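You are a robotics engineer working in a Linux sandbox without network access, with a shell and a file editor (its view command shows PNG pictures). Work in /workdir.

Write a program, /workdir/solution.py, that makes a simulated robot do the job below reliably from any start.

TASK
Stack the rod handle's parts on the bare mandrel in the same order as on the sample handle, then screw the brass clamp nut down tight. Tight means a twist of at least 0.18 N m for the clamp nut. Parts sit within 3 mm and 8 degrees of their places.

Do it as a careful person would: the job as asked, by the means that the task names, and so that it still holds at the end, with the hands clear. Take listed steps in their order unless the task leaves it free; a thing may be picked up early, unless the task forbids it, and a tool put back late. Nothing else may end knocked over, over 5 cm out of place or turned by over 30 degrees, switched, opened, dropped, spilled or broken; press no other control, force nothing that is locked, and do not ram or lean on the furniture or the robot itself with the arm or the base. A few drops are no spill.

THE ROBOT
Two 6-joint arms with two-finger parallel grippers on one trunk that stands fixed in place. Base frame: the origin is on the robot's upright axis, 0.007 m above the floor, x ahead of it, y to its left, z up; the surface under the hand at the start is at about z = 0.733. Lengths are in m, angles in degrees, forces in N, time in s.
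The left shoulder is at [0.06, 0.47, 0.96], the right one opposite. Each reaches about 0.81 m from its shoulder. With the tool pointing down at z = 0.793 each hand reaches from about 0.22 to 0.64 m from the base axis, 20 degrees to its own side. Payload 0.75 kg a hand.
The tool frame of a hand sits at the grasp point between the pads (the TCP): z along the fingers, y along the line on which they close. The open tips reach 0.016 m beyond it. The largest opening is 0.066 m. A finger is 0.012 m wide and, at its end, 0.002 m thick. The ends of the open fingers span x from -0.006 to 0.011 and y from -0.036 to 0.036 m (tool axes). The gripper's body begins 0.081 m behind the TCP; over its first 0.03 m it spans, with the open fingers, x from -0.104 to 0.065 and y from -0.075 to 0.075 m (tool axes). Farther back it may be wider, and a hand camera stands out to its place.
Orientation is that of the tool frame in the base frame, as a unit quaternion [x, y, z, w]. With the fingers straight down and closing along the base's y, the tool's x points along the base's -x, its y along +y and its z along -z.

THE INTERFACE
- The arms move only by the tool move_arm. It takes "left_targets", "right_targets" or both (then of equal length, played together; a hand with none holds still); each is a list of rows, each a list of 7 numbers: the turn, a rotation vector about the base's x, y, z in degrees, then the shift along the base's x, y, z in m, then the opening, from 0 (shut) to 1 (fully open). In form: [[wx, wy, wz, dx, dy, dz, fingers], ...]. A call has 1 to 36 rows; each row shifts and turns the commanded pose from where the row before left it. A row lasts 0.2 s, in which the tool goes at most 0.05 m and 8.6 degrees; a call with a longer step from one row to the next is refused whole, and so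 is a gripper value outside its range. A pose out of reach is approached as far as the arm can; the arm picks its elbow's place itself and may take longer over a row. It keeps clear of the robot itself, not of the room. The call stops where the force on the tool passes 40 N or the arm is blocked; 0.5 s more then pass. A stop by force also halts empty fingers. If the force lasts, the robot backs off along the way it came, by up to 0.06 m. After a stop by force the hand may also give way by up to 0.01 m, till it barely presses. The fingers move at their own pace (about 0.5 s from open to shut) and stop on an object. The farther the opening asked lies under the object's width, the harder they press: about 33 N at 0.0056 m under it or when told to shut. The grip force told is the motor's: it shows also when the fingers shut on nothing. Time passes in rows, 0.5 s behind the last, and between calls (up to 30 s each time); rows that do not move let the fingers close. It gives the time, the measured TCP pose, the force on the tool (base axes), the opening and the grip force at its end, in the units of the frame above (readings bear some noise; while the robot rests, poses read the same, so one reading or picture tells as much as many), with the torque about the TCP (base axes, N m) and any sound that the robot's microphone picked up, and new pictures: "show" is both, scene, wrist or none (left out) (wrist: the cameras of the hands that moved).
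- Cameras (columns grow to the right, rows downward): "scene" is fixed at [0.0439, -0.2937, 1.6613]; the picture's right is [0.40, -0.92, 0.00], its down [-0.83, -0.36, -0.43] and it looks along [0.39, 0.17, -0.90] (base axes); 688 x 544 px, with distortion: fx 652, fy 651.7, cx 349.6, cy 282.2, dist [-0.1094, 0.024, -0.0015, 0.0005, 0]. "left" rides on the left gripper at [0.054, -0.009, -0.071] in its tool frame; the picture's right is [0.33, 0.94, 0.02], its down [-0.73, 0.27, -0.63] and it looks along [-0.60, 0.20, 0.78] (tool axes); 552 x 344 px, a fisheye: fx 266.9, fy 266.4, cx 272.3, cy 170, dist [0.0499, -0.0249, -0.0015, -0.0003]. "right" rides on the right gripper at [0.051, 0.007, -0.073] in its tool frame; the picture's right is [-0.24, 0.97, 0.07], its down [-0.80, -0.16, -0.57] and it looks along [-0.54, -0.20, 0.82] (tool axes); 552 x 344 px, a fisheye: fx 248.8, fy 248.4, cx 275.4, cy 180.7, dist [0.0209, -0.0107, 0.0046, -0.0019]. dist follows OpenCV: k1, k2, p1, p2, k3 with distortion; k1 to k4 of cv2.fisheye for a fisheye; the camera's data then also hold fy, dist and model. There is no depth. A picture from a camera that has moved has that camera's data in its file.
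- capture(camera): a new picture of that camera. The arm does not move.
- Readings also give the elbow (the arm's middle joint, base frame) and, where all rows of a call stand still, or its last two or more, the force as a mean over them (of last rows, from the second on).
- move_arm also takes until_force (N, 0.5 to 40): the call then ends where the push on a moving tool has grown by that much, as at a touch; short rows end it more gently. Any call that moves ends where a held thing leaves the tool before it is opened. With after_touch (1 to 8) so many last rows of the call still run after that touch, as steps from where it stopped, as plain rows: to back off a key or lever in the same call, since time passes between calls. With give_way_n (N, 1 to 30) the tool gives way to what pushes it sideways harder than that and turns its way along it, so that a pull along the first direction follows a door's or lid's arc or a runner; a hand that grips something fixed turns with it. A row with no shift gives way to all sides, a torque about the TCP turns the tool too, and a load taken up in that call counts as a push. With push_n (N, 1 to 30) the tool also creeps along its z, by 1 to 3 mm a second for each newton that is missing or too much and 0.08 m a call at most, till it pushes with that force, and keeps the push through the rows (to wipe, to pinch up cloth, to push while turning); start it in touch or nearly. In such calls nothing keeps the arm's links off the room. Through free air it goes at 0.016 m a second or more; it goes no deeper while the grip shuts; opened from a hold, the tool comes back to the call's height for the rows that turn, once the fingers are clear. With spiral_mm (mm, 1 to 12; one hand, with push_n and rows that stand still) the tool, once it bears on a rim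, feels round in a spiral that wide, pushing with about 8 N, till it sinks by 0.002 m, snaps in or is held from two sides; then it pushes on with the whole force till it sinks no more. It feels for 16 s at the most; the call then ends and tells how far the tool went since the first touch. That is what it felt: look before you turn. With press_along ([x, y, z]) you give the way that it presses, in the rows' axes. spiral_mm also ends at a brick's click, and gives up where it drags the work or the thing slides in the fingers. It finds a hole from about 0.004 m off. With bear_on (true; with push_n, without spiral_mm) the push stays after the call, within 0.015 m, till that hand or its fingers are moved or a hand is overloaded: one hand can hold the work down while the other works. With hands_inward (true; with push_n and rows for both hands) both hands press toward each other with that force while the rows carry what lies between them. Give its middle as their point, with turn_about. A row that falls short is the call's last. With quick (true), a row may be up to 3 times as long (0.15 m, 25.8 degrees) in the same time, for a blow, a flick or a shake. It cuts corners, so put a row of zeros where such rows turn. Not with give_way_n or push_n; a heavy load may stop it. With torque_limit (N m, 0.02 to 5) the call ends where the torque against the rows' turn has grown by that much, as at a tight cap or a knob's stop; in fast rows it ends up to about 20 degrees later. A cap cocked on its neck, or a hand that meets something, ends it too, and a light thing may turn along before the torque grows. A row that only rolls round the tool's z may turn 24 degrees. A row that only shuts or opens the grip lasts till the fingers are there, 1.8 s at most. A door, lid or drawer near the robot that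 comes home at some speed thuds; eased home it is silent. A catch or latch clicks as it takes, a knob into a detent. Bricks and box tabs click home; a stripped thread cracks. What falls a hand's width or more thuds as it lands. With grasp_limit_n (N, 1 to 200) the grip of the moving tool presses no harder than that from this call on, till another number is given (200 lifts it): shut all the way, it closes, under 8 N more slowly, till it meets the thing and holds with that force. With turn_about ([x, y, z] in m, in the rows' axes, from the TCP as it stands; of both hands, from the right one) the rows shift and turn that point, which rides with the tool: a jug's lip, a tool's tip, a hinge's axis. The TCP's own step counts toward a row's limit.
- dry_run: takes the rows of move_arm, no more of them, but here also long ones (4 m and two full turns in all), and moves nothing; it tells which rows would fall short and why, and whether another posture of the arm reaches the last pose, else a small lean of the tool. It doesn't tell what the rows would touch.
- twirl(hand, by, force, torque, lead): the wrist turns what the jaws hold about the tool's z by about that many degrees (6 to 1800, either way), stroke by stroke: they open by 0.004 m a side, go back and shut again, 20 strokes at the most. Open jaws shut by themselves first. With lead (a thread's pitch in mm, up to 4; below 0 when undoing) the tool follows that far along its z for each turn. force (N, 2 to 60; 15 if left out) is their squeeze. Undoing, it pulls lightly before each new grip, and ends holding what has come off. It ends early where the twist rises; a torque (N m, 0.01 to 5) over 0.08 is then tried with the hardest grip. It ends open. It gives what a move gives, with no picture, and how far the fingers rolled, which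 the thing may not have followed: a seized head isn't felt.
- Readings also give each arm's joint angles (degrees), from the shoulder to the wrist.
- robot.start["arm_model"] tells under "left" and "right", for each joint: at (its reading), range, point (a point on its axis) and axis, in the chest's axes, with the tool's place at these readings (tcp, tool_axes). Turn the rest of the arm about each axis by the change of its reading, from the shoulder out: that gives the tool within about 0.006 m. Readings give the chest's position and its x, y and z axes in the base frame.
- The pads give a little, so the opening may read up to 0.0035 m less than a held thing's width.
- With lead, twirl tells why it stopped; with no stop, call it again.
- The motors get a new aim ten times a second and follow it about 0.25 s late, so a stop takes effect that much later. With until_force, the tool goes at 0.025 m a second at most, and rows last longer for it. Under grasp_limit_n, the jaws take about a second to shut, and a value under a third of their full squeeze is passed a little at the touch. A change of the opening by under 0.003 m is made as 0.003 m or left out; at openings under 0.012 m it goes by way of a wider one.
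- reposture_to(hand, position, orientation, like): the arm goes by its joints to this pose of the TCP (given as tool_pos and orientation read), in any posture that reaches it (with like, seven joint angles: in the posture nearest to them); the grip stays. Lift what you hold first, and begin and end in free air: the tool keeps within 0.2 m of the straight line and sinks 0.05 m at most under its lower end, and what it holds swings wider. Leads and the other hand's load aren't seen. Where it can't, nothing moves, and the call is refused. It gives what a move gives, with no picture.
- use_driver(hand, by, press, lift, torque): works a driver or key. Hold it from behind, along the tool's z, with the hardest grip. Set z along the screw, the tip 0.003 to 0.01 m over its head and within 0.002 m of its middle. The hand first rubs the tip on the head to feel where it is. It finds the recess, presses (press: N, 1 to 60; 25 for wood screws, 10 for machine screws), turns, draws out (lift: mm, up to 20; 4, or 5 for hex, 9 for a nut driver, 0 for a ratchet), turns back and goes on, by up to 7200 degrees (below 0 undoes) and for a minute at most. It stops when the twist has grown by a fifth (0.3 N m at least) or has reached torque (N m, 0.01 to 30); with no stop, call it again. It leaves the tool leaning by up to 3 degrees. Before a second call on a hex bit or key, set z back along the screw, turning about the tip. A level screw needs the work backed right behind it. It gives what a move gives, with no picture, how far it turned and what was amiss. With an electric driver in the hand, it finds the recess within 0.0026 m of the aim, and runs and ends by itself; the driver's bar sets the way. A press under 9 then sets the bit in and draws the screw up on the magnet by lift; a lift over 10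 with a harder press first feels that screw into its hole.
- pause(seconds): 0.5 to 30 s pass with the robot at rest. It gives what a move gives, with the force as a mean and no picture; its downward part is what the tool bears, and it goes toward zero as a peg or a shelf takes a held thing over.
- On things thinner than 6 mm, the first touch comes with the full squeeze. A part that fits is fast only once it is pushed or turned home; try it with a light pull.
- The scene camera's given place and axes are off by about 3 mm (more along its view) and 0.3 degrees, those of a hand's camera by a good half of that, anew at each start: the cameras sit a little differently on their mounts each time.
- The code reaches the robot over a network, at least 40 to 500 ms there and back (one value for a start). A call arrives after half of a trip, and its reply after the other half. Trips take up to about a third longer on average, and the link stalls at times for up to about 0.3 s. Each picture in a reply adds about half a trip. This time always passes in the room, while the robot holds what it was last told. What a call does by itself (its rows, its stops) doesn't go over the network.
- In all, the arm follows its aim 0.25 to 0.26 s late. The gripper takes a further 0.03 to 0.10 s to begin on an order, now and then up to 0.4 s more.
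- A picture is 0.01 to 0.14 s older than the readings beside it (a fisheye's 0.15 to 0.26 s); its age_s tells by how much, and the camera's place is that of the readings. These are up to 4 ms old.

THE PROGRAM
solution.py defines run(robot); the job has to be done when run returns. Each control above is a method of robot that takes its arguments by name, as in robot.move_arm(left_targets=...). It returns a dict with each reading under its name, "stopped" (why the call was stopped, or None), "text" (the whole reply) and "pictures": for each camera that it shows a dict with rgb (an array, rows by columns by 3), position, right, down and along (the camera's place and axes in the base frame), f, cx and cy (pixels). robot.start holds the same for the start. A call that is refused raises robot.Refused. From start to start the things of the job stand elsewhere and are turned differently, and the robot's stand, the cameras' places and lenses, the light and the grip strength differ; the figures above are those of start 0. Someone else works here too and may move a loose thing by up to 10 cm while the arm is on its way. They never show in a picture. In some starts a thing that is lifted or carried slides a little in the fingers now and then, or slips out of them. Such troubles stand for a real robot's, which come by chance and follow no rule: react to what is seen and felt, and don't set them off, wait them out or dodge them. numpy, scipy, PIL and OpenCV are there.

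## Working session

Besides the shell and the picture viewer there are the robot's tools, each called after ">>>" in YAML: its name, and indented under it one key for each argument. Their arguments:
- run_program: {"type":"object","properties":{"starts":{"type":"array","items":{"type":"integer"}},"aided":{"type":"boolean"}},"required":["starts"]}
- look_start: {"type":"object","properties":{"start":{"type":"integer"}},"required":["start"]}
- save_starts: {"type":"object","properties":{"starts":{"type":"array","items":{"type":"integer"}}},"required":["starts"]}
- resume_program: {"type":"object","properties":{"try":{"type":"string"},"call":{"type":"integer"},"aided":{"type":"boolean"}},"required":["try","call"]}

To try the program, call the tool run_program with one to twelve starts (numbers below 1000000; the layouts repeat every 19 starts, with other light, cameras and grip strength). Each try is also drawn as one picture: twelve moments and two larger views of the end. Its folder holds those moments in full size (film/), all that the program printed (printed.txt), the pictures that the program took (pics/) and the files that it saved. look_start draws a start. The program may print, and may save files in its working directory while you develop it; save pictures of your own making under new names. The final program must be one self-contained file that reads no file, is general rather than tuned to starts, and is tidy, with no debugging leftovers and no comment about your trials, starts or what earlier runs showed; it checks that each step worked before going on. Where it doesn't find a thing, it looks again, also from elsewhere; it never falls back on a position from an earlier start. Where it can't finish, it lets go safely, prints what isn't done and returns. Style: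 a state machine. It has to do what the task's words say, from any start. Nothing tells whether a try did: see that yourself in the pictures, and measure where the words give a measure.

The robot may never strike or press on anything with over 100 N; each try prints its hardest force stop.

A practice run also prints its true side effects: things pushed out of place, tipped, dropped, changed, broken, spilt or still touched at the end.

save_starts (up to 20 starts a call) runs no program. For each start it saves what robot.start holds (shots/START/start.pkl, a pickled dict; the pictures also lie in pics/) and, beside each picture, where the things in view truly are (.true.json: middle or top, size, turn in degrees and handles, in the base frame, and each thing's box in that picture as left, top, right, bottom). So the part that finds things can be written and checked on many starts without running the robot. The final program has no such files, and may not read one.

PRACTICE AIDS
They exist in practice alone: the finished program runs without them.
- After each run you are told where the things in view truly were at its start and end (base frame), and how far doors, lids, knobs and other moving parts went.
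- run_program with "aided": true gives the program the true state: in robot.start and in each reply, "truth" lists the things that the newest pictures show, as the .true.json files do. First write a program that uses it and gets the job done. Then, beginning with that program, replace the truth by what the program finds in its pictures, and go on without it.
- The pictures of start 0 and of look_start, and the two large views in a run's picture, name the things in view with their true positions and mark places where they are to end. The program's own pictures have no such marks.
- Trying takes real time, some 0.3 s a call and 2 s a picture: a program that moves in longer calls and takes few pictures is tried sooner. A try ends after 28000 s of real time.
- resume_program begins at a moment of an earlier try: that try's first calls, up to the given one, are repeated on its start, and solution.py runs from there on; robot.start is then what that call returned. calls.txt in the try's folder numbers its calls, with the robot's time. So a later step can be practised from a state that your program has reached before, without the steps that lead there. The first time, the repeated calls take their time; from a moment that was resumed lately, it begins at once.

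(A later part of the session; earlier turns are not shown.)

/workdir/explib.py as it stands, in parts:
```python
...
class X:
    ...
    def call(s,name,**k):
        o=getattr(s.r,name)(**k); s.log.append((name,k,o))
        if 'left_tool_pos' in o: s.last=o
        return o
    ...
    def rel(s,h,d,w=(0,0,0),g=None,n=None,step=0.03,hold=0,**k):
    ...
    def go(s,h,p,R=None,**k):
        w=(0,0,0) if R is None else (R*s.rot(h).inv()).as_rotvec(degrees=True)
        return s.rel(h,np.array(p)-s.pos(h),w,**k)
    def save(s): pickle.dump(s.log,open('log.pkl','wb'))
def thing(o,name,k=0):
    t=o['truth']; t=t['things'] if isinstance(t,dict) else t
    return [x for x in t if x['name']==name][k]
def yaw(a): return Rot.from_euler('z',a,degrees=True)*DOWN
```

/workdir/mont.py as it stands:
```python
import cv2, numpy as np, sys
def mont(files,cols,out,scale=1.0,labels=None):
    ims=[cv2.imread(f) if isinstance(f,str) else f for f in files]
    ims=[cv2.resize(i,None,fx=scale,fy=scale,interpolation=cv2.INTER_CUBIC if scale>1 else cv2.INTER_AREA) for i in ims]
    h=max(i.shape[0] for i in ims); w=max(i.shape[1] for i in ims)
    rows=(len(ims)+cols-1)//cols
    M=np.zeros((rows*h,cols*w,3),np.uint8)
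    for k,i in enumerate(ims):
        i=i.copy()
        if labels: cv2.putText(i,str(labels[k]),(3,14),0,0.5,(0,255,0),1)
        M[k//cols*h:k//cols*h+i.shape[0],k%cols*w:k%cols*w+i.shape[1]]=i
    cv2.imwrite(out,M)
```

```bash
cd /workdir; ls runs/004_start0 runs/004_start0/pics; head -c 6000 runs/004_start0/printed.txt; cat runs/004_start0/calls.txt | head -8 | cut -c1-300; python3 -c "
from mont import *; import glob
f=sorted(glob.glob('runs/004_start0/pics/*right.png')); print(f)
mont(f[1:5],2,'v/a.png',1.5)"
```

```text
runs/004_start0:
calls.txt
film
film.png
log.pkl
pics
printed.txt
solution.py

runs/004_start0/pics:
000_left.json
000_left.png
000_right.json
000_right.png
000_scene.json
000_scene.png
003_right.json
003_right.png
003_scene.json
003_scene.png
004_right.json
004_right.png
005_right.json
005_right.png
006_right.json
006_right.png
028_right.json
028_right.png
028_scene.json
028_scene.png
<class 'list'> [{'name': 'mandrel stand', 'centre': [0.412, -0.026, 0.845], 'size': [0.093, 0.093, 0.225], 'yaw': -83.0, 'tilt': 0, 'foot_top_z': [0.733, 0.958]}, {'name': 'butt ring', 'centre': [0.222, -0.181, 0.739], 'size': [0.028, 0.028, 0.013], 'yaw': -4.0, 'tilt': 0, 'foot_top_z': [0.733, 0.746]}, {'name': 'trim ring', 'centre': [0.259, 0.012, 0.737], 'size': [0.026, 0.026, 0.007], 'yaw': 38.0, 'tilt': 0, 'foot_top_z': [0.733, 0.74]}, {'name': 'long cork grip', 'centre': [0.342, -0.15, 0.755], 'size': [0.026, 0.026, 0.045], 'yaw': -107.0, 'tilt': 0, 'foot_top_z': [0.733, 0.777]}, {'name': 'burl ring', 
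1 left asked [  0. 120.  60.] went [  2.3 115.   56.9] at [0.3483 0.1913 1.0533] tilt [0.7 0.6 0. ] F [4.4, -4.8, 1.9] M [-0.15, -0.13, 0.03] w 0.0659 0.0 t 1.7 None
time_s: 1.7
left_tool_pos: [0.3483, 0.1913, 1.0533]
left_orientation: [0.0, 1.0, 0.006, -0.005]
left_force: [4.4, -4.8, 1.9]
left_moment: [-0.15, -0.13, 0.03]
left_grip_width: 0.0659
left_finger_force: 0.0
left_joint angles: [44.1, 8.7, 0.0, 80.2, -0.1, 92.0, 44.0]
left_elbow: [0.1348, 0.3971, 1.247]
right_tool_pos: [0.3516, -0.2251, 1.0186]
right_orientation: [0.0, 1.0, -0.002, -0.005]
right_force: [-0.6, 0.1, -0.8]
right_moment: [0.01, -0.04, 0.01]
right_grip_width: 0.0659
right_finger_force: 0.0
right_joint angles: [39.9, 4.9, 0.0, 91.8, 0.2, 83.9, 39.8]
right_elbow: [0.125, -0.4148, 1.2539]
left joints allow a turn about the tool's z of: [210.0, -130.0]
chest position: [-0.0001, -0.0001, 0.96]
chest axes: [[1.0, 0.0, 0.0], [0.0, 1.0, 0.0], [0.0, 0.0, 1.0]]
dict_keys(['stopped', 'text', 'time_s', 'left_tool_pos', 'left_orientation', 'left_force', 'left_moment', 'left_grip_width', 'left_finger_force', 'left_joint angles', 'left_elbow', 'right_tool_pos', 'right_orientation', 'right_force', 'right_moment', 'right_grip_width', 'right_finger_force', 'right_joint angles', 'right_elbow', "left joints allow a turn about the tool's z of", 'chest position', 'chest axes', 'truth', 'pictures'])
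2 left asked [0. 0. 0.] went [-0.6  1.  -0.3] at [0.3477 0.1923 1.053 ] tilt [ 0.9  0.8 -0.1] F [4.9, -5.6, 1.5] M [-0.08, -0.13, 0.02] w 0.0659 0.2 t 3.5 None
3 right asked [-129.6   44.1  -68.6] went [-126.1   42.3  -72. ] at [ 0.2255 -0.1828  0.9466] tilt [-1.3  0.3 -0.1] F [4.3, 5.3, 0.3] M [-0.16, 0.11, 0.0] w 0.0659 0.1 t 5.7 None
4 right asked [ -3.5   1.8 -96.6] went [ -7.2   3.  -87.5] at [ 0.2183 -0.1798  0.8591] tilt [ 1.5 -1.   0.2] F [1.0, 0.2, 1.9] M [-0.17, 0.04, 0.01] w 0.0659 0.0 t 7.8 None
5 right asked [  3.7  -1.2 -59.1] went [  3.   -0.8 -58.5] at [ 0.2213 -0.1806  0.8006] tilt [ 0.3 -0.3 -0.2] F [0.6, 1.5, 3.9] M [-0.13, 0.04, 0.01] w 0.0659 0.1 t 9.2 None
taken dict_keys(['stopped', 'text', 'taken', 'truth', 'pictures'])
7 right asked [1. 0. 0.] went [ 1.4 -1.  -1.7] at [ 0.2227 -0.1816  0.7989] tilt [ 0.3 -0.2 -0.2] F [-0.7, 0.0, 2.6] M [-0.1, 0.05, 0.02] w 0.0659 0.0 t 11.1 None
8 right asked [1. 0. 0.] went [ 0.5 -0.3  0. ] at [ 0.2232 -0.1819  0.7989] tilt [ 0.3 -0.2 -0.2] F [-0.7, -1.6, 1.9] M [0.04, -0.02, 0.02] w 0.0659 0.1 t 12.3 None
9 right asked [1. 0. 0.] went [ 0.6 -0.7 -0.2] at [ 0.2238 -0.1826  0.7987] tilt [ 0.2 -0.2 -0.2] F [-1.6, -3.4, 1.0] M [0.21, -0.11, 0.01] w 0.0659 0.0 t 13.4 None
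10 right asked [1. 0. 0.] went [ 1.1 -0.3  0.1] at [ 0.2249 -0.1829  0.7988] tilt [ 0.2 -0.2 -0.2] F [-2.0, -1.8, 1.4] M [0.15, -0.1, 0.02] w 0.0659 0.1 t 14.5 None
11 right asked [-1.  0.  0.] went [-0.1 -0.2  0. ] at [ 0.2248 -0.1831  0.7988] tilt [ 0.2 -0.2 -0.2] F [-1.4, -3.6, 2.0] M [0.14, -0.1, 0.0] w 0.0659 0.1 t 15.7 None
12 right asked [-1.  0.  0.] went [-0.1  0.   0.1] at [ 0.2247 -0.1831  0.7989] tilt [ 0.2 -0.2 -0.2] F [0.4, -2.5, 0.3] M [0.07, -0.09, 0.04] w 0.0659 0.0 t 16.8 None
13 right asked [-1.  0.  0.] went [0. 0. 0.] at [ 0.2247 -0.1831  0.7989] tilt [ 0.2 -0.2 -0.2] F [-0.5, -1.4, 1.7] M [0.09, -0.09, 0.03] w 0.0659 0.0 t 17.9 None
14 right asked [-1.  0.  0.] went [-1.6  0.5  0.1] at [ 0.2231 -0.1826  0.799 ] tilt [ 0.2 -0.2 -0.1] F [0.2, -1.5, 0.1] M [0.16, -0.12, 0.06] w 0.0659 0.2 t 19.0 None
15 right asked [0. 2. 0.] went [-0.4 -0.3  0. ] at [ 0.2227 -0.1829  0.799 ] tilt [ 0.  -0.1 -0.1] F [-1.4, -3.3, -0.4] M [0.16, -0.13, 0.05] w 0.0659 0.0 t 20.1 None
16 right asked [0. 2. 0.] went [-0.6  2.4 -0.5] at [ 0.2221 -0.1805  0.7985] tilt [ 0.1 -0.1 -0.2] F [-2.4, -4.7, 1.4] M [0.18, -0.15, 0.04] w 0.0659 0.0 t 21.2 None
17 right asked [ 0. -2.  0.] went [0.1 0.  0. ] at [ 0.2222 -0.1805  0.7985] tilt [ 0.1 -0.1 -0.2] F [0.1, 0.6, 1.1] M [0.02, -0.04, 0.02] w 0.0659 0.1 t 22.4 None
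18 right asked [ 0. -2.  0.] went [ 0.6 -2.  -0.6] at [ 0.2228 -0.1825  0.7979] tilt [-0.1  0.  -0.2] F [0.8, 2.2, -1.3] M [-0.03, 0.01, 0.01] w 0.0659 0.1 t 23.5 None
19 right asked [0. 0. 2.] went [-0.2 -0.4 -0.1] at [ 0.2226 -0.1829  0.7978] tilt [-0.2  0.  -0.2] F [2.0, 2.0, -1.1] M [0.17, -0.09, 0.02] w 0.0659 0.0 t 24.6 None
20 right asked [0. 0. 2.] went [-0.2 -0.6  0. ] at [ 0.2224 -0.1835  0.7978] tilt [-0.3  0.1 -0.2] F [1.1, 1.2, -2.3] M [0.16, -0.12, 0.01] w 0.0659 0.1 t 25.8 None
21 right asked [ 0.  0. -2.] went [-0.1  0.   0. ] at [ 0.2223 -0.1835  0.7978] tilt [-0.3  0.1 -0.2] F [1.9, 2.3, -0.5] M [0.03, -0.06, 0.01] w 0.0659 0.1 t 26.8 None
22 right asked [ 0.  0. -2.] went [0.1 0.2 0. ] at [ 0.2224 -0.1833  0.7978] tilt [-0.3  0.1 -0.2] F [1.4, 2.1, 1.0] M [-0.21, 0.07, 0.01] w 0.0659 0.0 t 27.9 None
23 right asked [0. 0. 0.] went [0. 0. 0.] at [ 0.2224 -0.1833  0.7978] tilt [-0.3  0.1 -0.2] F [1.0, 3.0, 1.2] M [-0.18, 0.08, 0.06] w 0.0659 0.1 t 29.1 None
24 right asked [ -0.4   2.3 -27.8] went [  1.   4. -25.] at [ 0.2234 -0.1793  0.7728] tilt [ 0.3 -0.1  0. ] F [0.4, -0.6, 2.8] M [-0.2, 0.11, 0.0] w 0.0659 0.0 t 30.6 None
1 1.7 s move_arm
2 3.5 s move_arm
3 5.7 s move_arm
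4 7.8 s move_arm
5 9.2 s move_arm
6 9.8 s capture
7 11.1 s move_arm
8 12.3 s move_arm
['runs/004_start0/pics/000_right.png', 'runs/004_start0/pics/003_right.png', 'runs/004_start0/pics/004_right.png', 'runs/004_start0/pics/005_right.png', 'runs/004_start0/pics/006_right.png', 'runs/004_start0/pics/028_right.png']
```

View /workdir/v/a.png

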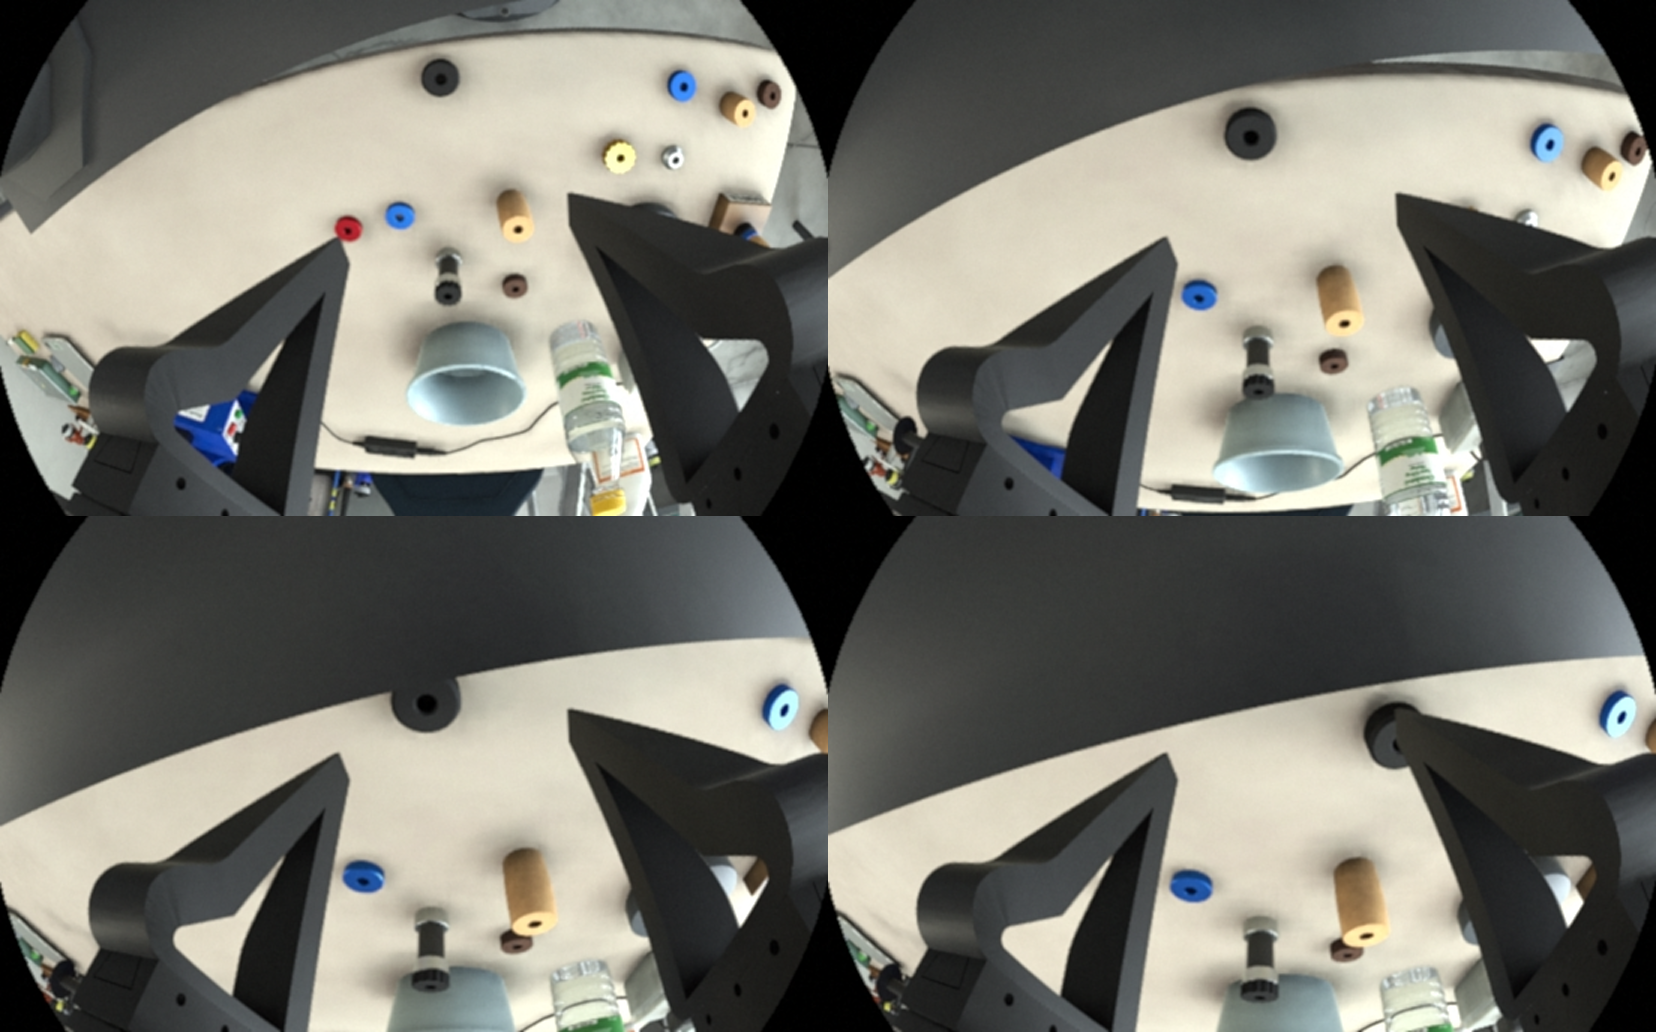

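```bash
cd /workdir; cat explib.py > solution.py; cat >> solution.py <<'E'
def run(robot):
    x=X(robot)
    try:
        m=thing(robot.start,'mandrel stand'); mc=np.array(m['centre']); top=m['foot_top_z'][1]; tab=m['foot_top_z'][0]
        o=x.rel('left',[-0.05,0.25,0.06],show='scene')
        h='right'
        b=np.array(thing(o,'butt ring')['centre'])
        R=yaw(45)
        x.go(h,[b[0],b[1],0.87],R,hold=2,show='wrist')
        o=x.go(h,[b[0],b[1],0.80],R,hold=2,show='wrist')
        o=x.call('capture',camera='right')
        b=np.array(thing(o,'butt ring')['centre'])
        x.go(h,[b[0],b[1],0.775],R,hold=2,show='wrist')
        o=x.rel(h,[0,0,-0.04],n=10,until_force=6,show='wrist'); print(o['text'])
        x.rel(h,[0,0,0.003])
        o=x.rel(h,[0,0,0],g=0,hold=2,show='wrist'); print(thing(o,'butt ring'))
        o=x.rel(h,[0,0,0.05],hold=2,show='wrist'); print(thing(o,'butt ring'))
        x.go(h,[b[0],b[1],top+0.07],R)
        o=x.go(h,[mc[0],mc[1],top+0.06],R,hold=2,show='both')
        for dz in (0.03,0.015,0.008,0.008):
            t=thing(o,'butt ring'); print(t)
            c=np.array(t['centre'])
            o=x.rel(h,[mc[0]-c[0],mc[1]-c[1],top+dz-t['foot_top_z'][0]],hold=2,show='wrist')
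        print(thing(o,'butt ring'))
        for k in range(6):
            o=x.rel(h,[0,0,-0.005],hold=1,show='wrist')
            print(thing(o,'butt ring'),thing(o,'mandrel stand'))
        o=x.rel(h,[0,0,0],g=1,hold=3,show='both'); print(o['text'])
        print(thing(o,'butt ring'),thing(o,'mandrel stand'))
        o=x.rel(h,[0,0,0.06],hold=2,show='both')
    finally: x.save()
E
```

```text
(no output)
```

>>> run_program:
  starts: [15]
  aided: true

```text
start 15: the program ran to its end; ended at 38 s after 23 calls; force stops 0; side effects: none; picture: runs/005_start15/film.png
truly, at the start (base frame, m): mandrel stand middle [0.295, -0.025, 0.852], turned 104.0 degrees; butt ring middle [0.339, -0.3, 0.744], turned 17.0 degrees; trim ring middle [0.217, 0.001, 0.741], turned 170.0 degrees; long cork grip middle [0.223, -0.086, 0.76], turned 59.0 degrees; burl ring middle [0.381, -0.167, 0.743], turned 91.0 degrees; trim ring middle [0.381, -0.025, 0.741], turned 77.0 degrees; rod reel seat middle [0.284, -0.172, 0.766], turned 111.0 degrees; trim ring middle [0.323, -0.241, 0.741], turned -166.0 degrees; short cork grip middle [0.322, 0.155, 0.75], turned -121.0 degrees; burl ring middle [0.284, 0.081, 0.743], turned -83.0 degrees; winding check middle [0.438, 0.048, 0.742], turned -78.0 degrees; clamp nut middle [0.355, -0.089, 0.745], turned 158.0 degrees; lid middle [0.505, -0.045, 0.947], turned -114.0 degrees; sample rod handle middle [0.386, 0.111, 0.854], turned -94.0 degrees; soaking tub middle [0.492, -0.183, 0.776], turned -94.0 degrees; water bottle middle [0.505, -0.045, 0.844], turned -114.0 degrees
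truly, at the end (base frame, m): mandrel stand middle [0.295, -0.025, 0.852], turned 104.0 degrees; butt ring middle [0.295, -0.025, 0.765], turned 16.0 degrees; trim ring middle [0.217, 0.001, 0.741], turned 170.0 degrees; long cork grip middle [0.223, -0.086, 0.76], turned 59.0 degrees; burl ring middle [0.381, -0.167, 0.743], turned 91.0 degrees; trim ring middle [0.381, -0.025, 0.741], turned 77.0 degrees; rod reel seat middle [0.284, -0.172, 0.766], turned 111.0 degrees; trim ring middle [0.323, -0.241, 0.741], turned -166.0 degrees; short cork grip middle [0.322, 0.155, 0.75], turned -121.0 degrees; burl ring middle [0.284, 0.081, 0.743], turned -83.0 degrees; winding check middle [0.438, 0.048, 0.742], turned -78.0 degrees; clamp nut middle [0.355, -0.089, 0.745], turned 158.0 degrees; lid middle [0.505, -0.045, 0.947], turned -114.0 degrees; sample rod handle middle [0.386, 0.111, 0.854], turned -94.0 degrees; water bottle middle [0.505, -0.045, 0.844], turned -114.0 degrees; spooler plug middle [0.523, 0.066, 0.799], turned -94.0 degrees
truly, parts that move: power switch turns from -12 (shut) to 12 (open) degrees: 12 at the start, 12 to 12 on the way, 12 at the end; jog button slides from 0 (shut) to 4 (open) mm: -0 at the start, -0 to -0 on the way, -0 at the end; speed dial turns from 0 (shut) to 240 (open) degrees: 0 at the start, 0 to 0 on the way, 0 at the end; run switch turns from -22 (shut) to 22 (open) degrees: -22 at the start, -22 to -22 on the way, -22 at the end
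entre': [0.295, -0.025, 0.852], 'size': [0.095, 0.095, 0.23], 'yaw': 104.0, 'tilt': 0, 'foot_top_z': [0.738, 0.967]}
20 right asked [ 0.  0. -5.] went [-0.4  0.1 -1.1] at [ 0.2898 -0.0278  0.9857] tilt [ 0.  -1.5 45.1] F [2.1, 4.8, 1.9] M [-0.13, 0.11, 0.01] w 0.0249 33.4 t 33.1 None
{'name': 'butt ring', 'centre': [0.295, -0.025, 0.972], 'size': [0.028, 0.028, 0.013], 'yaw': 15.0, 'tilt': 4, 'foot_top_z': [0.965, 0.98]} {'name': 'mandrel stand', 'centre': [0.295, -0.025, 0.852], 'size': [0.095, 0.095, 0.23], 'yaw': 104.0, 'tilt': 0, 'foot_top_z': [0.738, 0.967]}
21 right asked [ 0.  0. -5.] went [-0.3 -0.8 -6.1] at [ 0.2895 -0.0286  0.9796] tilt [-0.1 -1.4 45.1] F [2.1, 3.6, 1.4] M [-0.11, 0.12, 0.03] w 0.0263 33.0 t 34.4 None
{'name': 'butt ring', 'centre': [0.295, -0.026, 0.966], 'size': [0.028, 0.028, 0.013], 'yaw': 15.0, 'tilt': 4, 'foot_top_z': [0.958, 0.974]} {'name': 'mandrel stand', 'centre': [0.295, -0.025, 0.852], 'size': [0.095, 0.095, 0.23], 'yaw': 104.0, 'tilt': 0, 'foot_top_z': [0.738, 0.967]}
22 right asked [0. 0. 0.] went [ 0.3 -0.2  0. ] at [ 0.2898 -0.0288  0.9796] tilt [-0.1 -1.5 45.1] F [0.9, 0.1, -0.9] M [0.13, 0.08, 0.02] w 0.0658 0.0 t 36.2 None
time_s: 36.2
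left_tool_pos: [0.2386, 0.2982, 1.1081]
left_orientation: [0.0, 1.0, 0.001, -0.003]
left_force: [1.3, -2.1, 2.4]
left_mean force: [0.78, -1.01, 1.76]
left_moment: [0.14, 0.12, 0.02]
left_grip_width: 0.0661
left_finger_force: 0.0
left_joint angles: [43.8, -20.2, 0.0, 101.5, 0.2, 99.0, 43.8]
left_elbow: [0.0251, 0.503, 1.262]
right_tool_pos: [0.2898, -0.0288, 0.9796]
right_orientation: [-0.383, 0.923, -0.001, 0.013]
right_force: [0.9, 0.1, -0.9]
right_mean force: [0.56, 1.3, 0.76]
right_moment: [0.13, 0.08, 0.02]
right_grip_width: 0.0658
right_finger_force: 0.0
right_joint angles: [62.9, 28.3, 0.0, 65.0, -1.1, 85.7, 17.8]
right_elbow: [0.1481, -0.297, 1.1959]
right joints allow a turn about the tool's z of: [150.0, -190.0]
chest position: [0.0001, 0.0, 0.96]
chest axes: [[1.0, 0.0, 0.0], [0.0, 1.0, 0.0], [0.0, 0.0, 1.0]]
heard: thud
{'name': 'butt ring', 'centre': [0.295, -0.025, 0.765], 'size': [0.028, 0.028, 0.013], 'yaw': 16.0, 'tilt': 0, 'foot_top_z': [0.758, 0.772]} {'name': 'mandrel stand', 'centre': [0.295, -0.025, 0.852], 'size': [0.095, 0.095, 0.23], 'yaw': 104.0, 'tilt': 0, 'foot_top_z': [0.738, 0.967]}
23 right asked [ 0.  0. 60.] went [ 0.2 -0.5 63.2] at [ 0.29   -0.0293  1.0428] tilt [-0.1 -1.6 44.8] F [-4.9, -9.2, -4.7] M [0.14, -0.06, 0.02] w 0.0658 0.0 t 37.9 None
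```

```bash
cd /workdir; grep -v -E "^(left|right|chest|time_s)" runs/005_start15/printed.txt | cut -c1-260 | sed "s/'size': [^]]*], //g" | head -42; python3 -c "
from mont import *; import glob
f=sorted(glob.glob('runs/005_start15/pics/*right.png')); print(f)
mont([f[i] for i in (4,5,6,7,8,9,10,12,14,16,18,19)],3,'v/a.png',1.2)"
```

```text
1 left asked [-50. 250.  60.] went [-46.9 246.6  67.8] at [0.2385 0.2972 1.1081] tilt [ 0.1  0.2 -0.1] F [2.7, -3.0, 2.7] M [-0.12, -0.2, 0.04] w 0.0661 0.0 t 2.4 None
2 right asked [ -40.7  -59.2 -169.4] went [ -39.9  -59.  -161.6] at [ 0.3398 -0.2998  0.8778] tilt [ 0.7 -0.5 44.9] F [1.0, 1.0, 3.3] M [-0.03, 0.13, -0.04] w 0.0661 0.1 t 5.1 None
3 right asked [ -0.8  -0.2 -77.8] went [  0.   -0.6 -78.7] at [ 0.3398 -0.3004  0.7991] tilt [ 0.1 -0.1 44.9] F [1.6, 1.6, 3.2] M [-0.07, 0.09, -0.01] w 0.0661 0.1 t 7.0 None
5 right asked [ -0.8   0.4 -24.1] went [ -1.7  -0.8 -24.4] at [ 0.3381 -0.3012  0.7747] tilt [ 0.1  0.  45.2] F [1.3, -0.6, 2.8] M [-0.07, 0.15, -0.02] w 0.0661 0.0 t 8.7 None
6 right asked [  0.   0. -40.] went [  0.    0.3 -19.4] at [ 0.3381 -0.3009  0.7553] tilt [ 0.4 -0.1 45.5] F [0.2, -1.3, 3.4] M [0.17, -0.02, 0.08] w 0.0658 0.1 t 11.1 stopped in row 7 (right hand): the force on the tool changed by as much as was asked; the co
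stopped in row 7 (right hand): the force on the tool changed by as much as was asked; the commanded pose now lies on the row's line, as far along as the tool got
7 right asked [0. 0. 3.] went [-1.1 -0.7 -0.1] at [ 0.337  -0.3016  0.7552] tilt [ 0.4  0.4 45.3] F [0.0, 1.1, -1.7] M [0.08, -0.09, -0.01] w 0.0661 0.1 t 12.2 None
8 right asked [0. 0. 0.] went [-0.6 -0.4  0.2] at [ 0.3364 -0.302   0.7554] tilt [ 0.   0.6 45. ] F [-0.4, -0.4, -0.6] M [-0.03, 0.06, -0.02] w 0.0249 32.9 t 13.8 None
{'name': 'butt ring', 'centre': [0.34, -0.3, 0.744], 'yaw': 17.0, 'tilt': 0, 'foot_top_z': [0.738, 0.751]}
9 right asked [ 0.  0. 50.] went [-1.6 -1.8 42.8] at [ 0.3348 -0.3038  0.7982] tilt [-0.2  1.4 45. ] F [-0.1, -0.2, -5.0] M [0.03, -0.13, -0.01] w 0.0249 32.6 t 15.4 None
{'name': 'butt ring', 'centre': [0.339, -0.303, 0.787], 'yaw': 17.0, 'tilt': 1, 'foot_top_z': [0.78, 0.794]}
10 right asked [  4.2   3.8 238.8] went [ 11.5   7.7 238. ] at [ 0.3463 -0.2961  1.0362] tilt [ 0.   0.2 45.2] F [0.7, -0.5, -2.7] M [0.02, -0.12, 0.02] w 0.0249 33.0 t 17.9 None
11 right asked [-51.3 271.1  -9.2] went [-53.5 270.8   0.2] at [ 0.2928 -0.0253  1.0364] tilt [ 0.1 -1.6 45. ] F [-4.7, -9.0, -4.0] M [0.14, -0.05, 0.01] w 0.0249 32.7 t 21.0 None
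{'name': 'butt ring', 'centre': [0.298, -0.022, 1.023], 'yaw': 14.0, 'tilt': 4, 'foot_top_z': [1.015, 1.031]}
12 right asked [ -3.  -3. -18.] went [ -1.3  -0.5 -28.2] at [ 0.2915 -0.0258  1.0082] tilt [-0.7 -0.7 45. ] F [4.2, 7.5, 3.1] M [-0.12, 0.13, 0.01] w 0.0249 32.9 t 22.6 None
{'name': 'butt ring', 'centre': [0.296, -0.023, 0.995], 'yaw': 15.0, 'tilt': 4, 'foot_top_z': [0.987, 1.003]}
13 right asked [-1. -2. -5.] went [ -0.9  -1.7 -10.9] at [ 0.2906 -0.0275  0.9973] tilt [-1.2 -0.2 45. ] F [5.5, 9.7, 1.9] M [-0.1, 0.07, 0.01] w 0.0249 32.7 t 24.0 None
{'name': 'butt ring', 'centre': [0.295, -0.025, 0.984], 'yaw': 15.0, 'tilt': 4, 'foot_top_z': [0.976, 0.992]}
14 right asked [ 0.  0. -1.] went [ 0.  -0.2 -1. ] at [ 0.2906 -0.0277  0.9963] tilt [-1.2 -0.2 45. ] F [4.4, 10.5, 2.4] M [-0.13, 0.1, 0.0] w 0.0249 32.9 t 25.4 None
{'name': 'butt ring', 'centre': [0.295, -0.025, 0.983], 'yaw': 15.0, 'tilt': 4, 'foot_top_z': [0.975, 0.99]}
15 right asked [0. 0. 0.] went [0. 0. 0.] at [ 0.2906 -0.0277  0.9963] tilt [-1.2 -0.2 45. ] F [4.9, 9.9, 1.2] M [-0.09, 0.12, 0.01] w 0.0249 33.1 t 26.9 None
{'name': 'butt ring', 'centre': [0.295, -0.025, 0.983], 'yaw': 15.0, 'tilt': 4, 'foot_top_z': [0.975, 0.99]}
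16 right asked [ 0.  0. -5.] went [-0.1  0.1 -4.5] at [ 0.2905 -0.0276  0.9918] tilt [-1.2 -0.2 45. ] F [5.3, 8.6, 2.0] M [-0.1, 0.08, -0.02] w 0.0249 32.8 t 28.1 None
{'name': 'butt ring', 'centre': [0.295, -0.025, 0.978], 'yaw': 15.0, 'tilt': 4, 'foot_top_z': [0.97, 0.986]} {'name': 'mandrel stand', 'centre': [0.295, -0.025, 0.852], 'yaw': 104.0, 'tilt': 0, 'foot
17 right asked [ 0.  0. -5.] went [ 0.1  0.1 -4.7] at [ 0.2906 -0.0275  0.9871] tilt [-0.9 -0.2 45.2] F [4.4, 9.0, 2.5] M [-0.13, 0.07, -0.04] w 0.0249 33.1 t 29.4 None
{'name': 'butt ring', 'centre': [0.295, -0.025, 0.974], 'yaw': 15.0, 'tilt': 4, 'foot_top_z': [0.966, 0.982]} {'name': 'mandrel stand', 'centre': [0.295, -0.025, 0.852], 'yaw': 104.0, 'tilt': 0, 'foo
18 right asked [ 0.  0. -5.] went [-0.2 -0.3 -0.1] at [ 0.2904 -0.0278  0.987 ] tilt [-0.6 -0.8 45. ] F [4.7, 10.5, 6.2] M [-0.1, 0.06, 0.04] w 0.0246 32.8 t 30.6 None
{'name': 'butt ring', 'centre': [0.295, -0.025, 0.974], 'yaw': 15.0, 'tilt': 4, 'foot_top_z': [0.966, 0.981]} {'name': 'mandrel stand', 'centre': [0.295, -0.025, 0.852], 'yaw': 104.0, 'tilt': 0, 'foo
19 right asked [ 0.  0. -5.] went [-0.2 -0.1 -0.2] at [ 0.2902 -0.0279  0.9868] tilt [-0.2 -1.2 45. ] F [3.7, 8.4, 7.4] M [-0.13, 0.07, 0.0] w 0.0249 32.7 t 31.9 None
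{'name': 'butt ring', 'centre': [0.295, -0.025, 0.973], 'yaw': 15.0, 'tilt': 4, 'foot_top_z': [0.966, 0.981]} {'name': 'mandrel stand', 'centre': [0.295, -0.025, 0.852], 'yaw': 104.0, 'tilt': 0, 'foo
20 right asked [ 0.  0. -5.] went [-0.4  0.1 -1.1] at [ 0.2898 -0.0278  0.9857] tilt [ 0.  -1.5 45.1] F [2.1, 4.8, 1.9] M [-0.13, 0.11, 0.01] w 0.0249 33.4 t 33.1 None
{'name': 'butt ring', 'centre': [0.295, -0.025, 0.972], 'yaw': 15.0, 'tilt': 4, 'foot_top_z': [0.965, 0.98]} {'name': 'mandrel stand', 'centre': [0.295, -0.025, 0.852], 'yaw': 104.0, 'tilt': 0, 'foot
21 right asked [ 0.  0. -5.] went [-0.3 -0.8 -6.1] at [ 0.2895 -0.0286  0.9796] tilt [-0.1 -1.4 45.1] F [2.1, 3.6, 1.4] M [-0.11, 0.12, 0.03] w 0.0263 33.0 t 34.4 None
{'name': 'butt ring', 'centre': [0.295, -0.026, 0.966], 'yaw': 15.0, 'tilt': 4, 'foot_top_z': [0.958, 0.974]} {'name': 'mandrel stand', 'centre': [0.295, -0.025, 0.852], 'yaw': 104.0, 'tilt': 0, 'foo
22 right asked [0. 0. 0.] went [ 0.3 -0.2  0. ] at [ 0.2898 -0.0288  0.9796] tilt [-0.1 -1.5 45.1] F [0.9, 0.1, -0.9] M [0.13, 0.08, 0.02] w 0.0658 0.0 t 36.2 None
heard: thud
{'name': 'butt ring', 'centre': [0.295, -0.025, 0.765], 'yaw': 16.0, 'tilt': 0, 'foot_top_z': [0.758, 0.772]} {'name': 'mandrel stand', 'centre': [0.295, -0.025, 0.852], 'yaw': 104.0, 'tilt': 0, 'foo
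23 right asked [ 0.  0. 60.] went [ 0.2 -0.5 63.2] at [ 0.29   -0.0293  1.0428] tilt [-0.1 -1.6 44.8] F [-4.9, -9.2, -4.7] M [0.14, -0.06, 0.02] w 0.0658 0.0 t 37.9 None
['runs/005_start15/pics/000_right.png', 'runs/005_start15/pics/002_right.png', 'runs/005_start15/pics/003_right.png', 'runs/005_start15/pics/004_right.png', 'runs/005_start15/pics/005_right.png', 'runs/005_start15/pics/007_right.png', 'runs/005_start15/pics/009_right.png', 'runs/005_start15/pics/011_right.png', 'runs/005_start15/pics/013_right.png', 'runs/005_start15/pics/014_right.png', 'runs/005_start15/pics/015_right.png', 'runs/005_start15/pics/016_right.png', 'runs/005_start15/pics/017_right.png', 'runs/005_start15/pics/019_right.png', 'runs/005_start15/pics/020_right.png', 'runs/005_start15/pics/021_right.png', 'runs/005_start15/pics/022_right.png', 'runs/005_start15/pics/023_right.png', 'runs/005_start15/pics/025_right.png', 'runs/005_start15/pics/026_right.png', 'runs/005_start15/pics/027_right.png']
```

View /workdir/v/a.png

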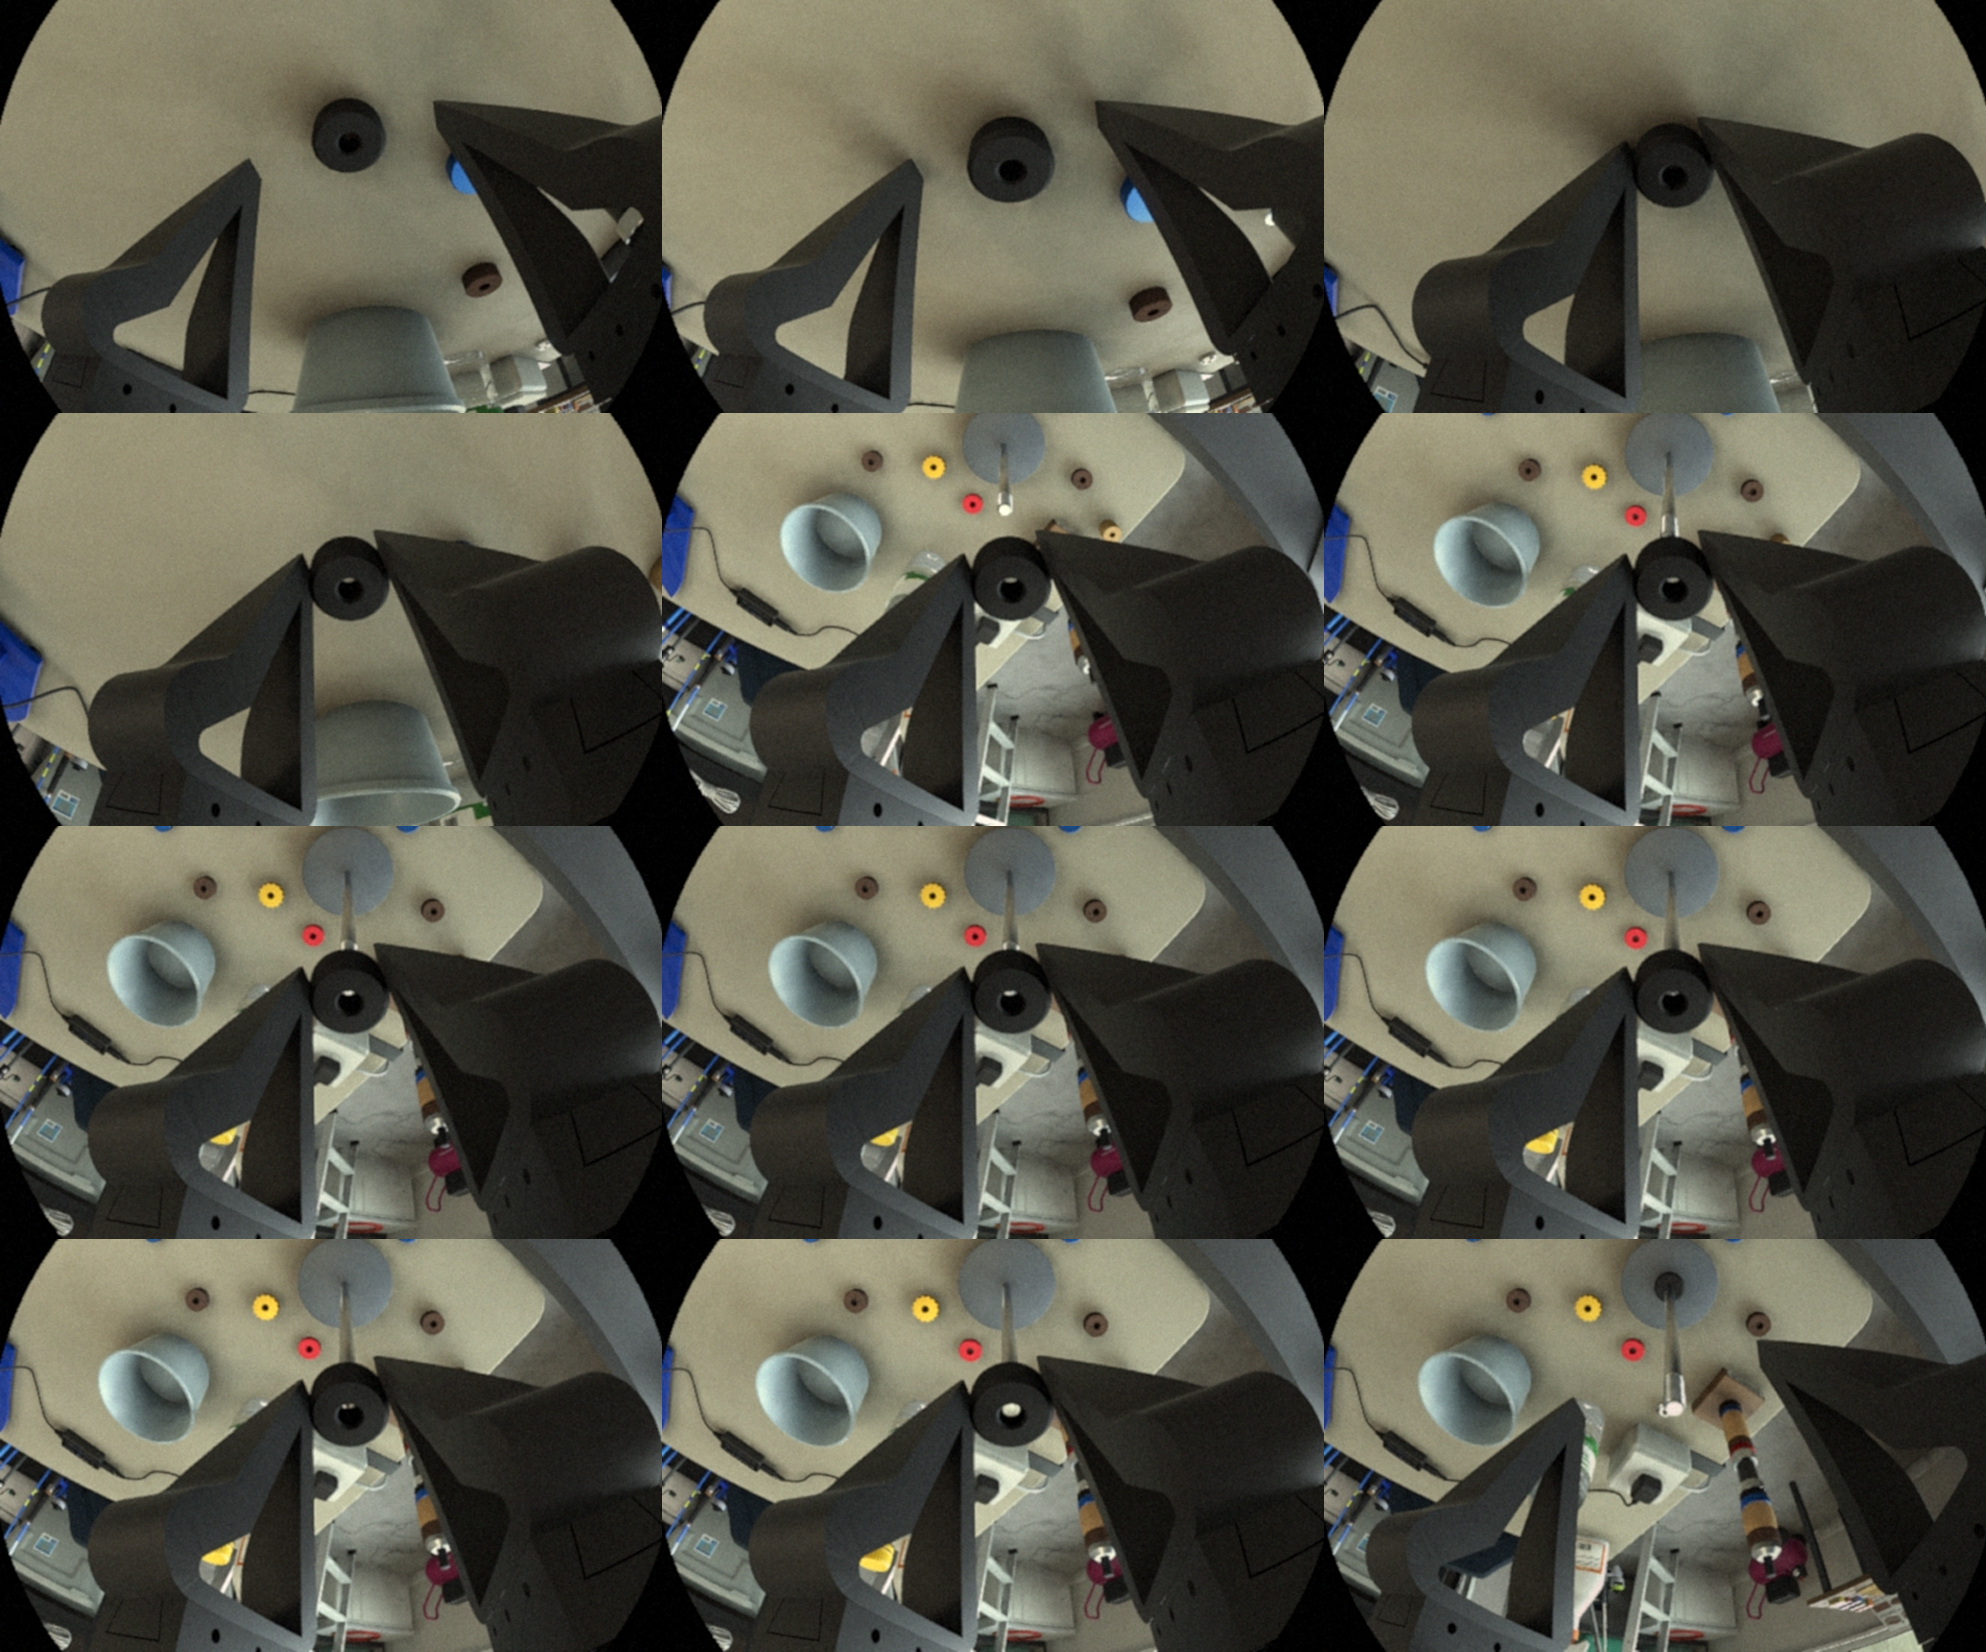

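```bash
cd /workdir; cat explib.py > solution.py; cat >> solution.py <<'E'
def st(o,n='butt ring'):
    t=thing(o,n); m=thing(o,'mandrel stand')
    return f"part {t['centre']} tilt {t['tilt']} {t['foot_top_z']} stand {m['centre']} {m['yaw']} {m['tilt']} {m['foot_top_z']}"
def extra(o): return [l for l in o['text'].split('\n') if not l.startswith(('left','right_','right joints','chest','time_s'))]
def run(robot):
    x=X(robot); h='right'; x.grip[h]=0
    try:
        o=x.call('capture',camera='right')
        for off,sp,pn in [((1.5,0),3,8),((0,2),3,8),((-2,-2),4,8),((3,0),5,8),((0,-3),5,4),((-4,0),6,8),((1,1),2,3)]:
            print('==== off',off,sp,pn)
            for k in range(3):
                m=thing(o,'mandrel stand'); t=thing(o,'butt ring')
                d=[m['centre'][0]+off[0]/1000-t['centre'][0],m['centre'][1]+off[1]/1000-t['centre'][1],m['foot_top_z'][1]+(0.012,0.006,0.003)[k]-t['foot_top_z'][0]]
                o=x.rel(h,d,hold=1,show='wrist')
                print(st(o))
            o=x.rel(h,[0,0,0],n=2,push_n=pn,spiral_mm=sp,press_along=[0,0,-1],show='wrist')
            print(extra(o)); print(st(o))
            m=thing(o,'mandrel stand'); t=thing(o,'butt ring')
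            o=x.rel(h,[0,0,m['foot_top_z'][1]+0.02-t['foot_top_z'][0]],step=0.01,hold=1,show='wrist'); print(st(o))
    finally: x.save()
E
```

```text
(no output)
```

>>> resume_program:
  try: "runs/005_start15"
  call: 12
  aided: true

```text
start 15: the program ran to its end; ended at 185 s after 36 calls; force stops 0; side effects: rh butt is still touched; picture: runs/006_start15/film.png
truly, at the start (base frame, m): mandrel stand middle [0.295, -0.025, 0.852], turned 104.0 degrees; butt ring middle [0.339, -0.3, 0.744], turned 17.0 degrees; trim ring middle [0.217, 0.001, 0.741], turned 170.0 degrees; long cork grip middle [0.223, -0.086, 0.76], turned 59.0 degrees; burl ring middle [0.381, -0.167, 0.743], turned 91.0 degrees; trim ring middle [0.381, -0.025, 0.741], turned 77.0 degrees; rod reel seat middle [0.284, -0.172, 0.766], turned 111.0 degrees; trim ring middle [0.323, -0.241, 0.741], turned -166.0 degrees; short cork grip middle [0.322, 0.155, 0.75], turned -121.0 degrees; burl ring middle [0.284, 0.081, 0.743], turned -83.0 degrees; winding check middle [0.438, 0.048, 0.742], turned -78.0 degrees; clamp nut middle [0.355, -0.089, 0.745], turned 158.0 degrees; lid middle [0.505, -0.045, 0.947], turned -114.0 degrees; sample rod handle middle [0.386, 0.111, 0.854], turned -94.0 degrees; soaking tub middle [0.492, -0.183, 0.776], turned -94.0 degrees; water bottle middle [0.505, -0.045, 0.844], turned -114.0 degrees
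truly, at the end (base frame, m): mandrel stand middle [0.295, -0.025, 0.852], turned 104.0 degrees; butt ring middle [0.296, -0.024, 0.987], turned 15.0 degrees; trim ring middle [0.217, 0.001, 0.741], turned 170.0 degrees; long cork grip middle [0.223, -0.086, 0.76], turned 59.0 degrees; burl ring middle [0.381, -0.167, 0.743], turned 91.0 degrees; trim ring middle [0.381, -0.025, 0.741], turned 77.0 degrees; rod reel seat middle [0.284, -0.172, 0.766], turned 111.0 degrees; trim ring middle [0.323, -0.241, 0.741], turned -166.0 degrees; short cork grip middle [0.322, 0.155, 0.75], turned -121.0 degrees; burl ring middle [0.284, 0.081, 0.743], turned -83.0 degrees; winding check middle [0.438, 0.048, 0.742], turned -78.0 degrees; clamp nut middle [0.355, -0.089, 0.745], turned 158.0 degrees; lid middle [0.505, -0.045, 0.947], turned -114.0 degrees; sample rod handle middle [0.386, 0.111, 0.854], turned -94.0 degrees; water bottle middle [0.505, -0.045, 0.844], turned -114.0 degrees; spooler plug middle [0.523, 0.066, 0.799], turned -94.0 degrees
truly, parts that move: power switch turns from -12 (shut) to 12 (open) degrees: 12 at the start, 12 to 12 on the way, 12 at the end; jog button slides from 0 (shut) to 4 (open) mm: -0 at the start, -0 to -0 on the way, -0 at the end; run switch turns from -22 (shut) to 22 (open) degrees: -22 at the start, -22 to -22 on the way, -22 at the end
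.2] F [2.1, 5.0, 10.3] M [-0.1, 0.05, 0.0] w 0.0269 32.7 t 139.2 None
part [0.291, -0.025, 0.974] tilt 3 [0.966, 0.981] stand [0.295, -0.025, 0.852] 104.0 0 [0.738, 0.967]
30 right asked [0. 0. 0.] went [-2.5  0.8  1. ] at [ 0.2829 -0.0272  0.9873] tilt [ 2.2 -4.2 44.9] F [-2.8, -10.0, 10.7] M [-0.03, -0.09, 0.03] w 0.0269 32.7 t 156.3 None
['the right tool went since the first touch: [-0.0025, 0.001, 0.0009]']
part [0.288, -0.024, 0.975] tilt 5 [0.967, 0.982] stand [0.295, -0.022, 0.854] 104.0 2 [0.737, 0.97]
31 right asked [ 0.  0. 23.] went [-2.4  2.4  8.2] at [ 0.2805 -0.0248  0.9955] tilt [ 1.5 -3.1 45.1] F [-3.6, -8.5, -2.6] M [0.09, -0.11, -0.03] w 0.0269 32.4 t 157.9 None
part [0.286, -0.022, 0.983] tilt 4 [0.975, 0.99] stand [0.295, -0.025, 0.852] 104.0 0 [0.738, 0.967]
==== off (1, 1) 2 3
32 right asked [10. -2.  4.] went [ 8.2 -1.4  4.3] at [ 0.2887 -0.0262  0.9998] tilt [ 1.5 -3.1 45.2] F [-5.1, -8.3, -2.6] M [0.11, -0.12, -0.02] w 0.0269 33.1 t 159.2 None
part [0.294, -0.023, 0.987] tilt 4 [0.979, 0.995] stand [0.295, -0.025, 0.852] 104.0 0 [0.738, 0.967]
33 right asked [ 2. -1. -6.] went [ 2.1  1.3 -1.2] at [ 0.2908 -0.0249  0.9986] tilt [ 1.8 -3.4 45.2] F [0.3, 1.6, 2.0] M [-0.14, 0.03, 0.01] w 0.0269 32.9 t 160.4 None
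part [0.296, -0.022, 0.986] tilt 4 [0.978, 0.994] stand [0.295, -0.025, 0.852] 104.0 0 [0.738, 0.967]
34 right asked [ 0. -2. -8.] went [  0.3  -2.1 -10.6] at [ 0.2911 -0.027   0.988 ] tilt [ 1.5 -3.2 45.2] F [0.5, 3.1, 1.7] M [-0.17, 0.05, -0.01] w 0.0269 33.1 t 161.7 None
part [0.296, -0.024, 0.975] tilt 4 [0.967, 0.983] stand [0.295, -0.025, 0.852] 104.0 0 [0.738, 0.967]
35 right asked [0. 0. 0.] went [ -1.3  -1.1 -33.6] at [ 0.2898 -0.0281  0.9544] tilt [ 2.1 -3.7 46.2] F [1.5, 1.6, 1.0] M [-0.14, 0.11, -0.02] w 0.0269 32.6 t 182.1 stopped in row 2 (right hand): it sank and bears again, or is held from two sides; the commanded pose is now the measured one
['the right tool went since the first touch: [-0.0014, -0.0015, -0.0323]', 'stopped in row 2 (right hand): it sank and bears again, or is held from two sides; the commanded pose is now the measured one']
part [0.295, -0.025, 0.942] tilt 4 [0.934, 0.949] stand [0.295, -0.025, 0.852] 104.0 0 [0.738, 0.967]
36 right asked [ 0.  0. 53.] went [ 0.9  0.7 45.2] at [ 0.2907 -0.0274  0.9996] tilt [ 1.6 -2.9 46. ] F [-2.0, -3.0, -3.7] M [0.17, 0.0, 0.05] w 0.0269 32.6 t 184.3 None
part [0.296, -0.024, 0.987] tilt 3 [0.979, 0.994] stand [0.295, -0.025, 0.852] 104.0 0 [0.738, 0.967]
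```

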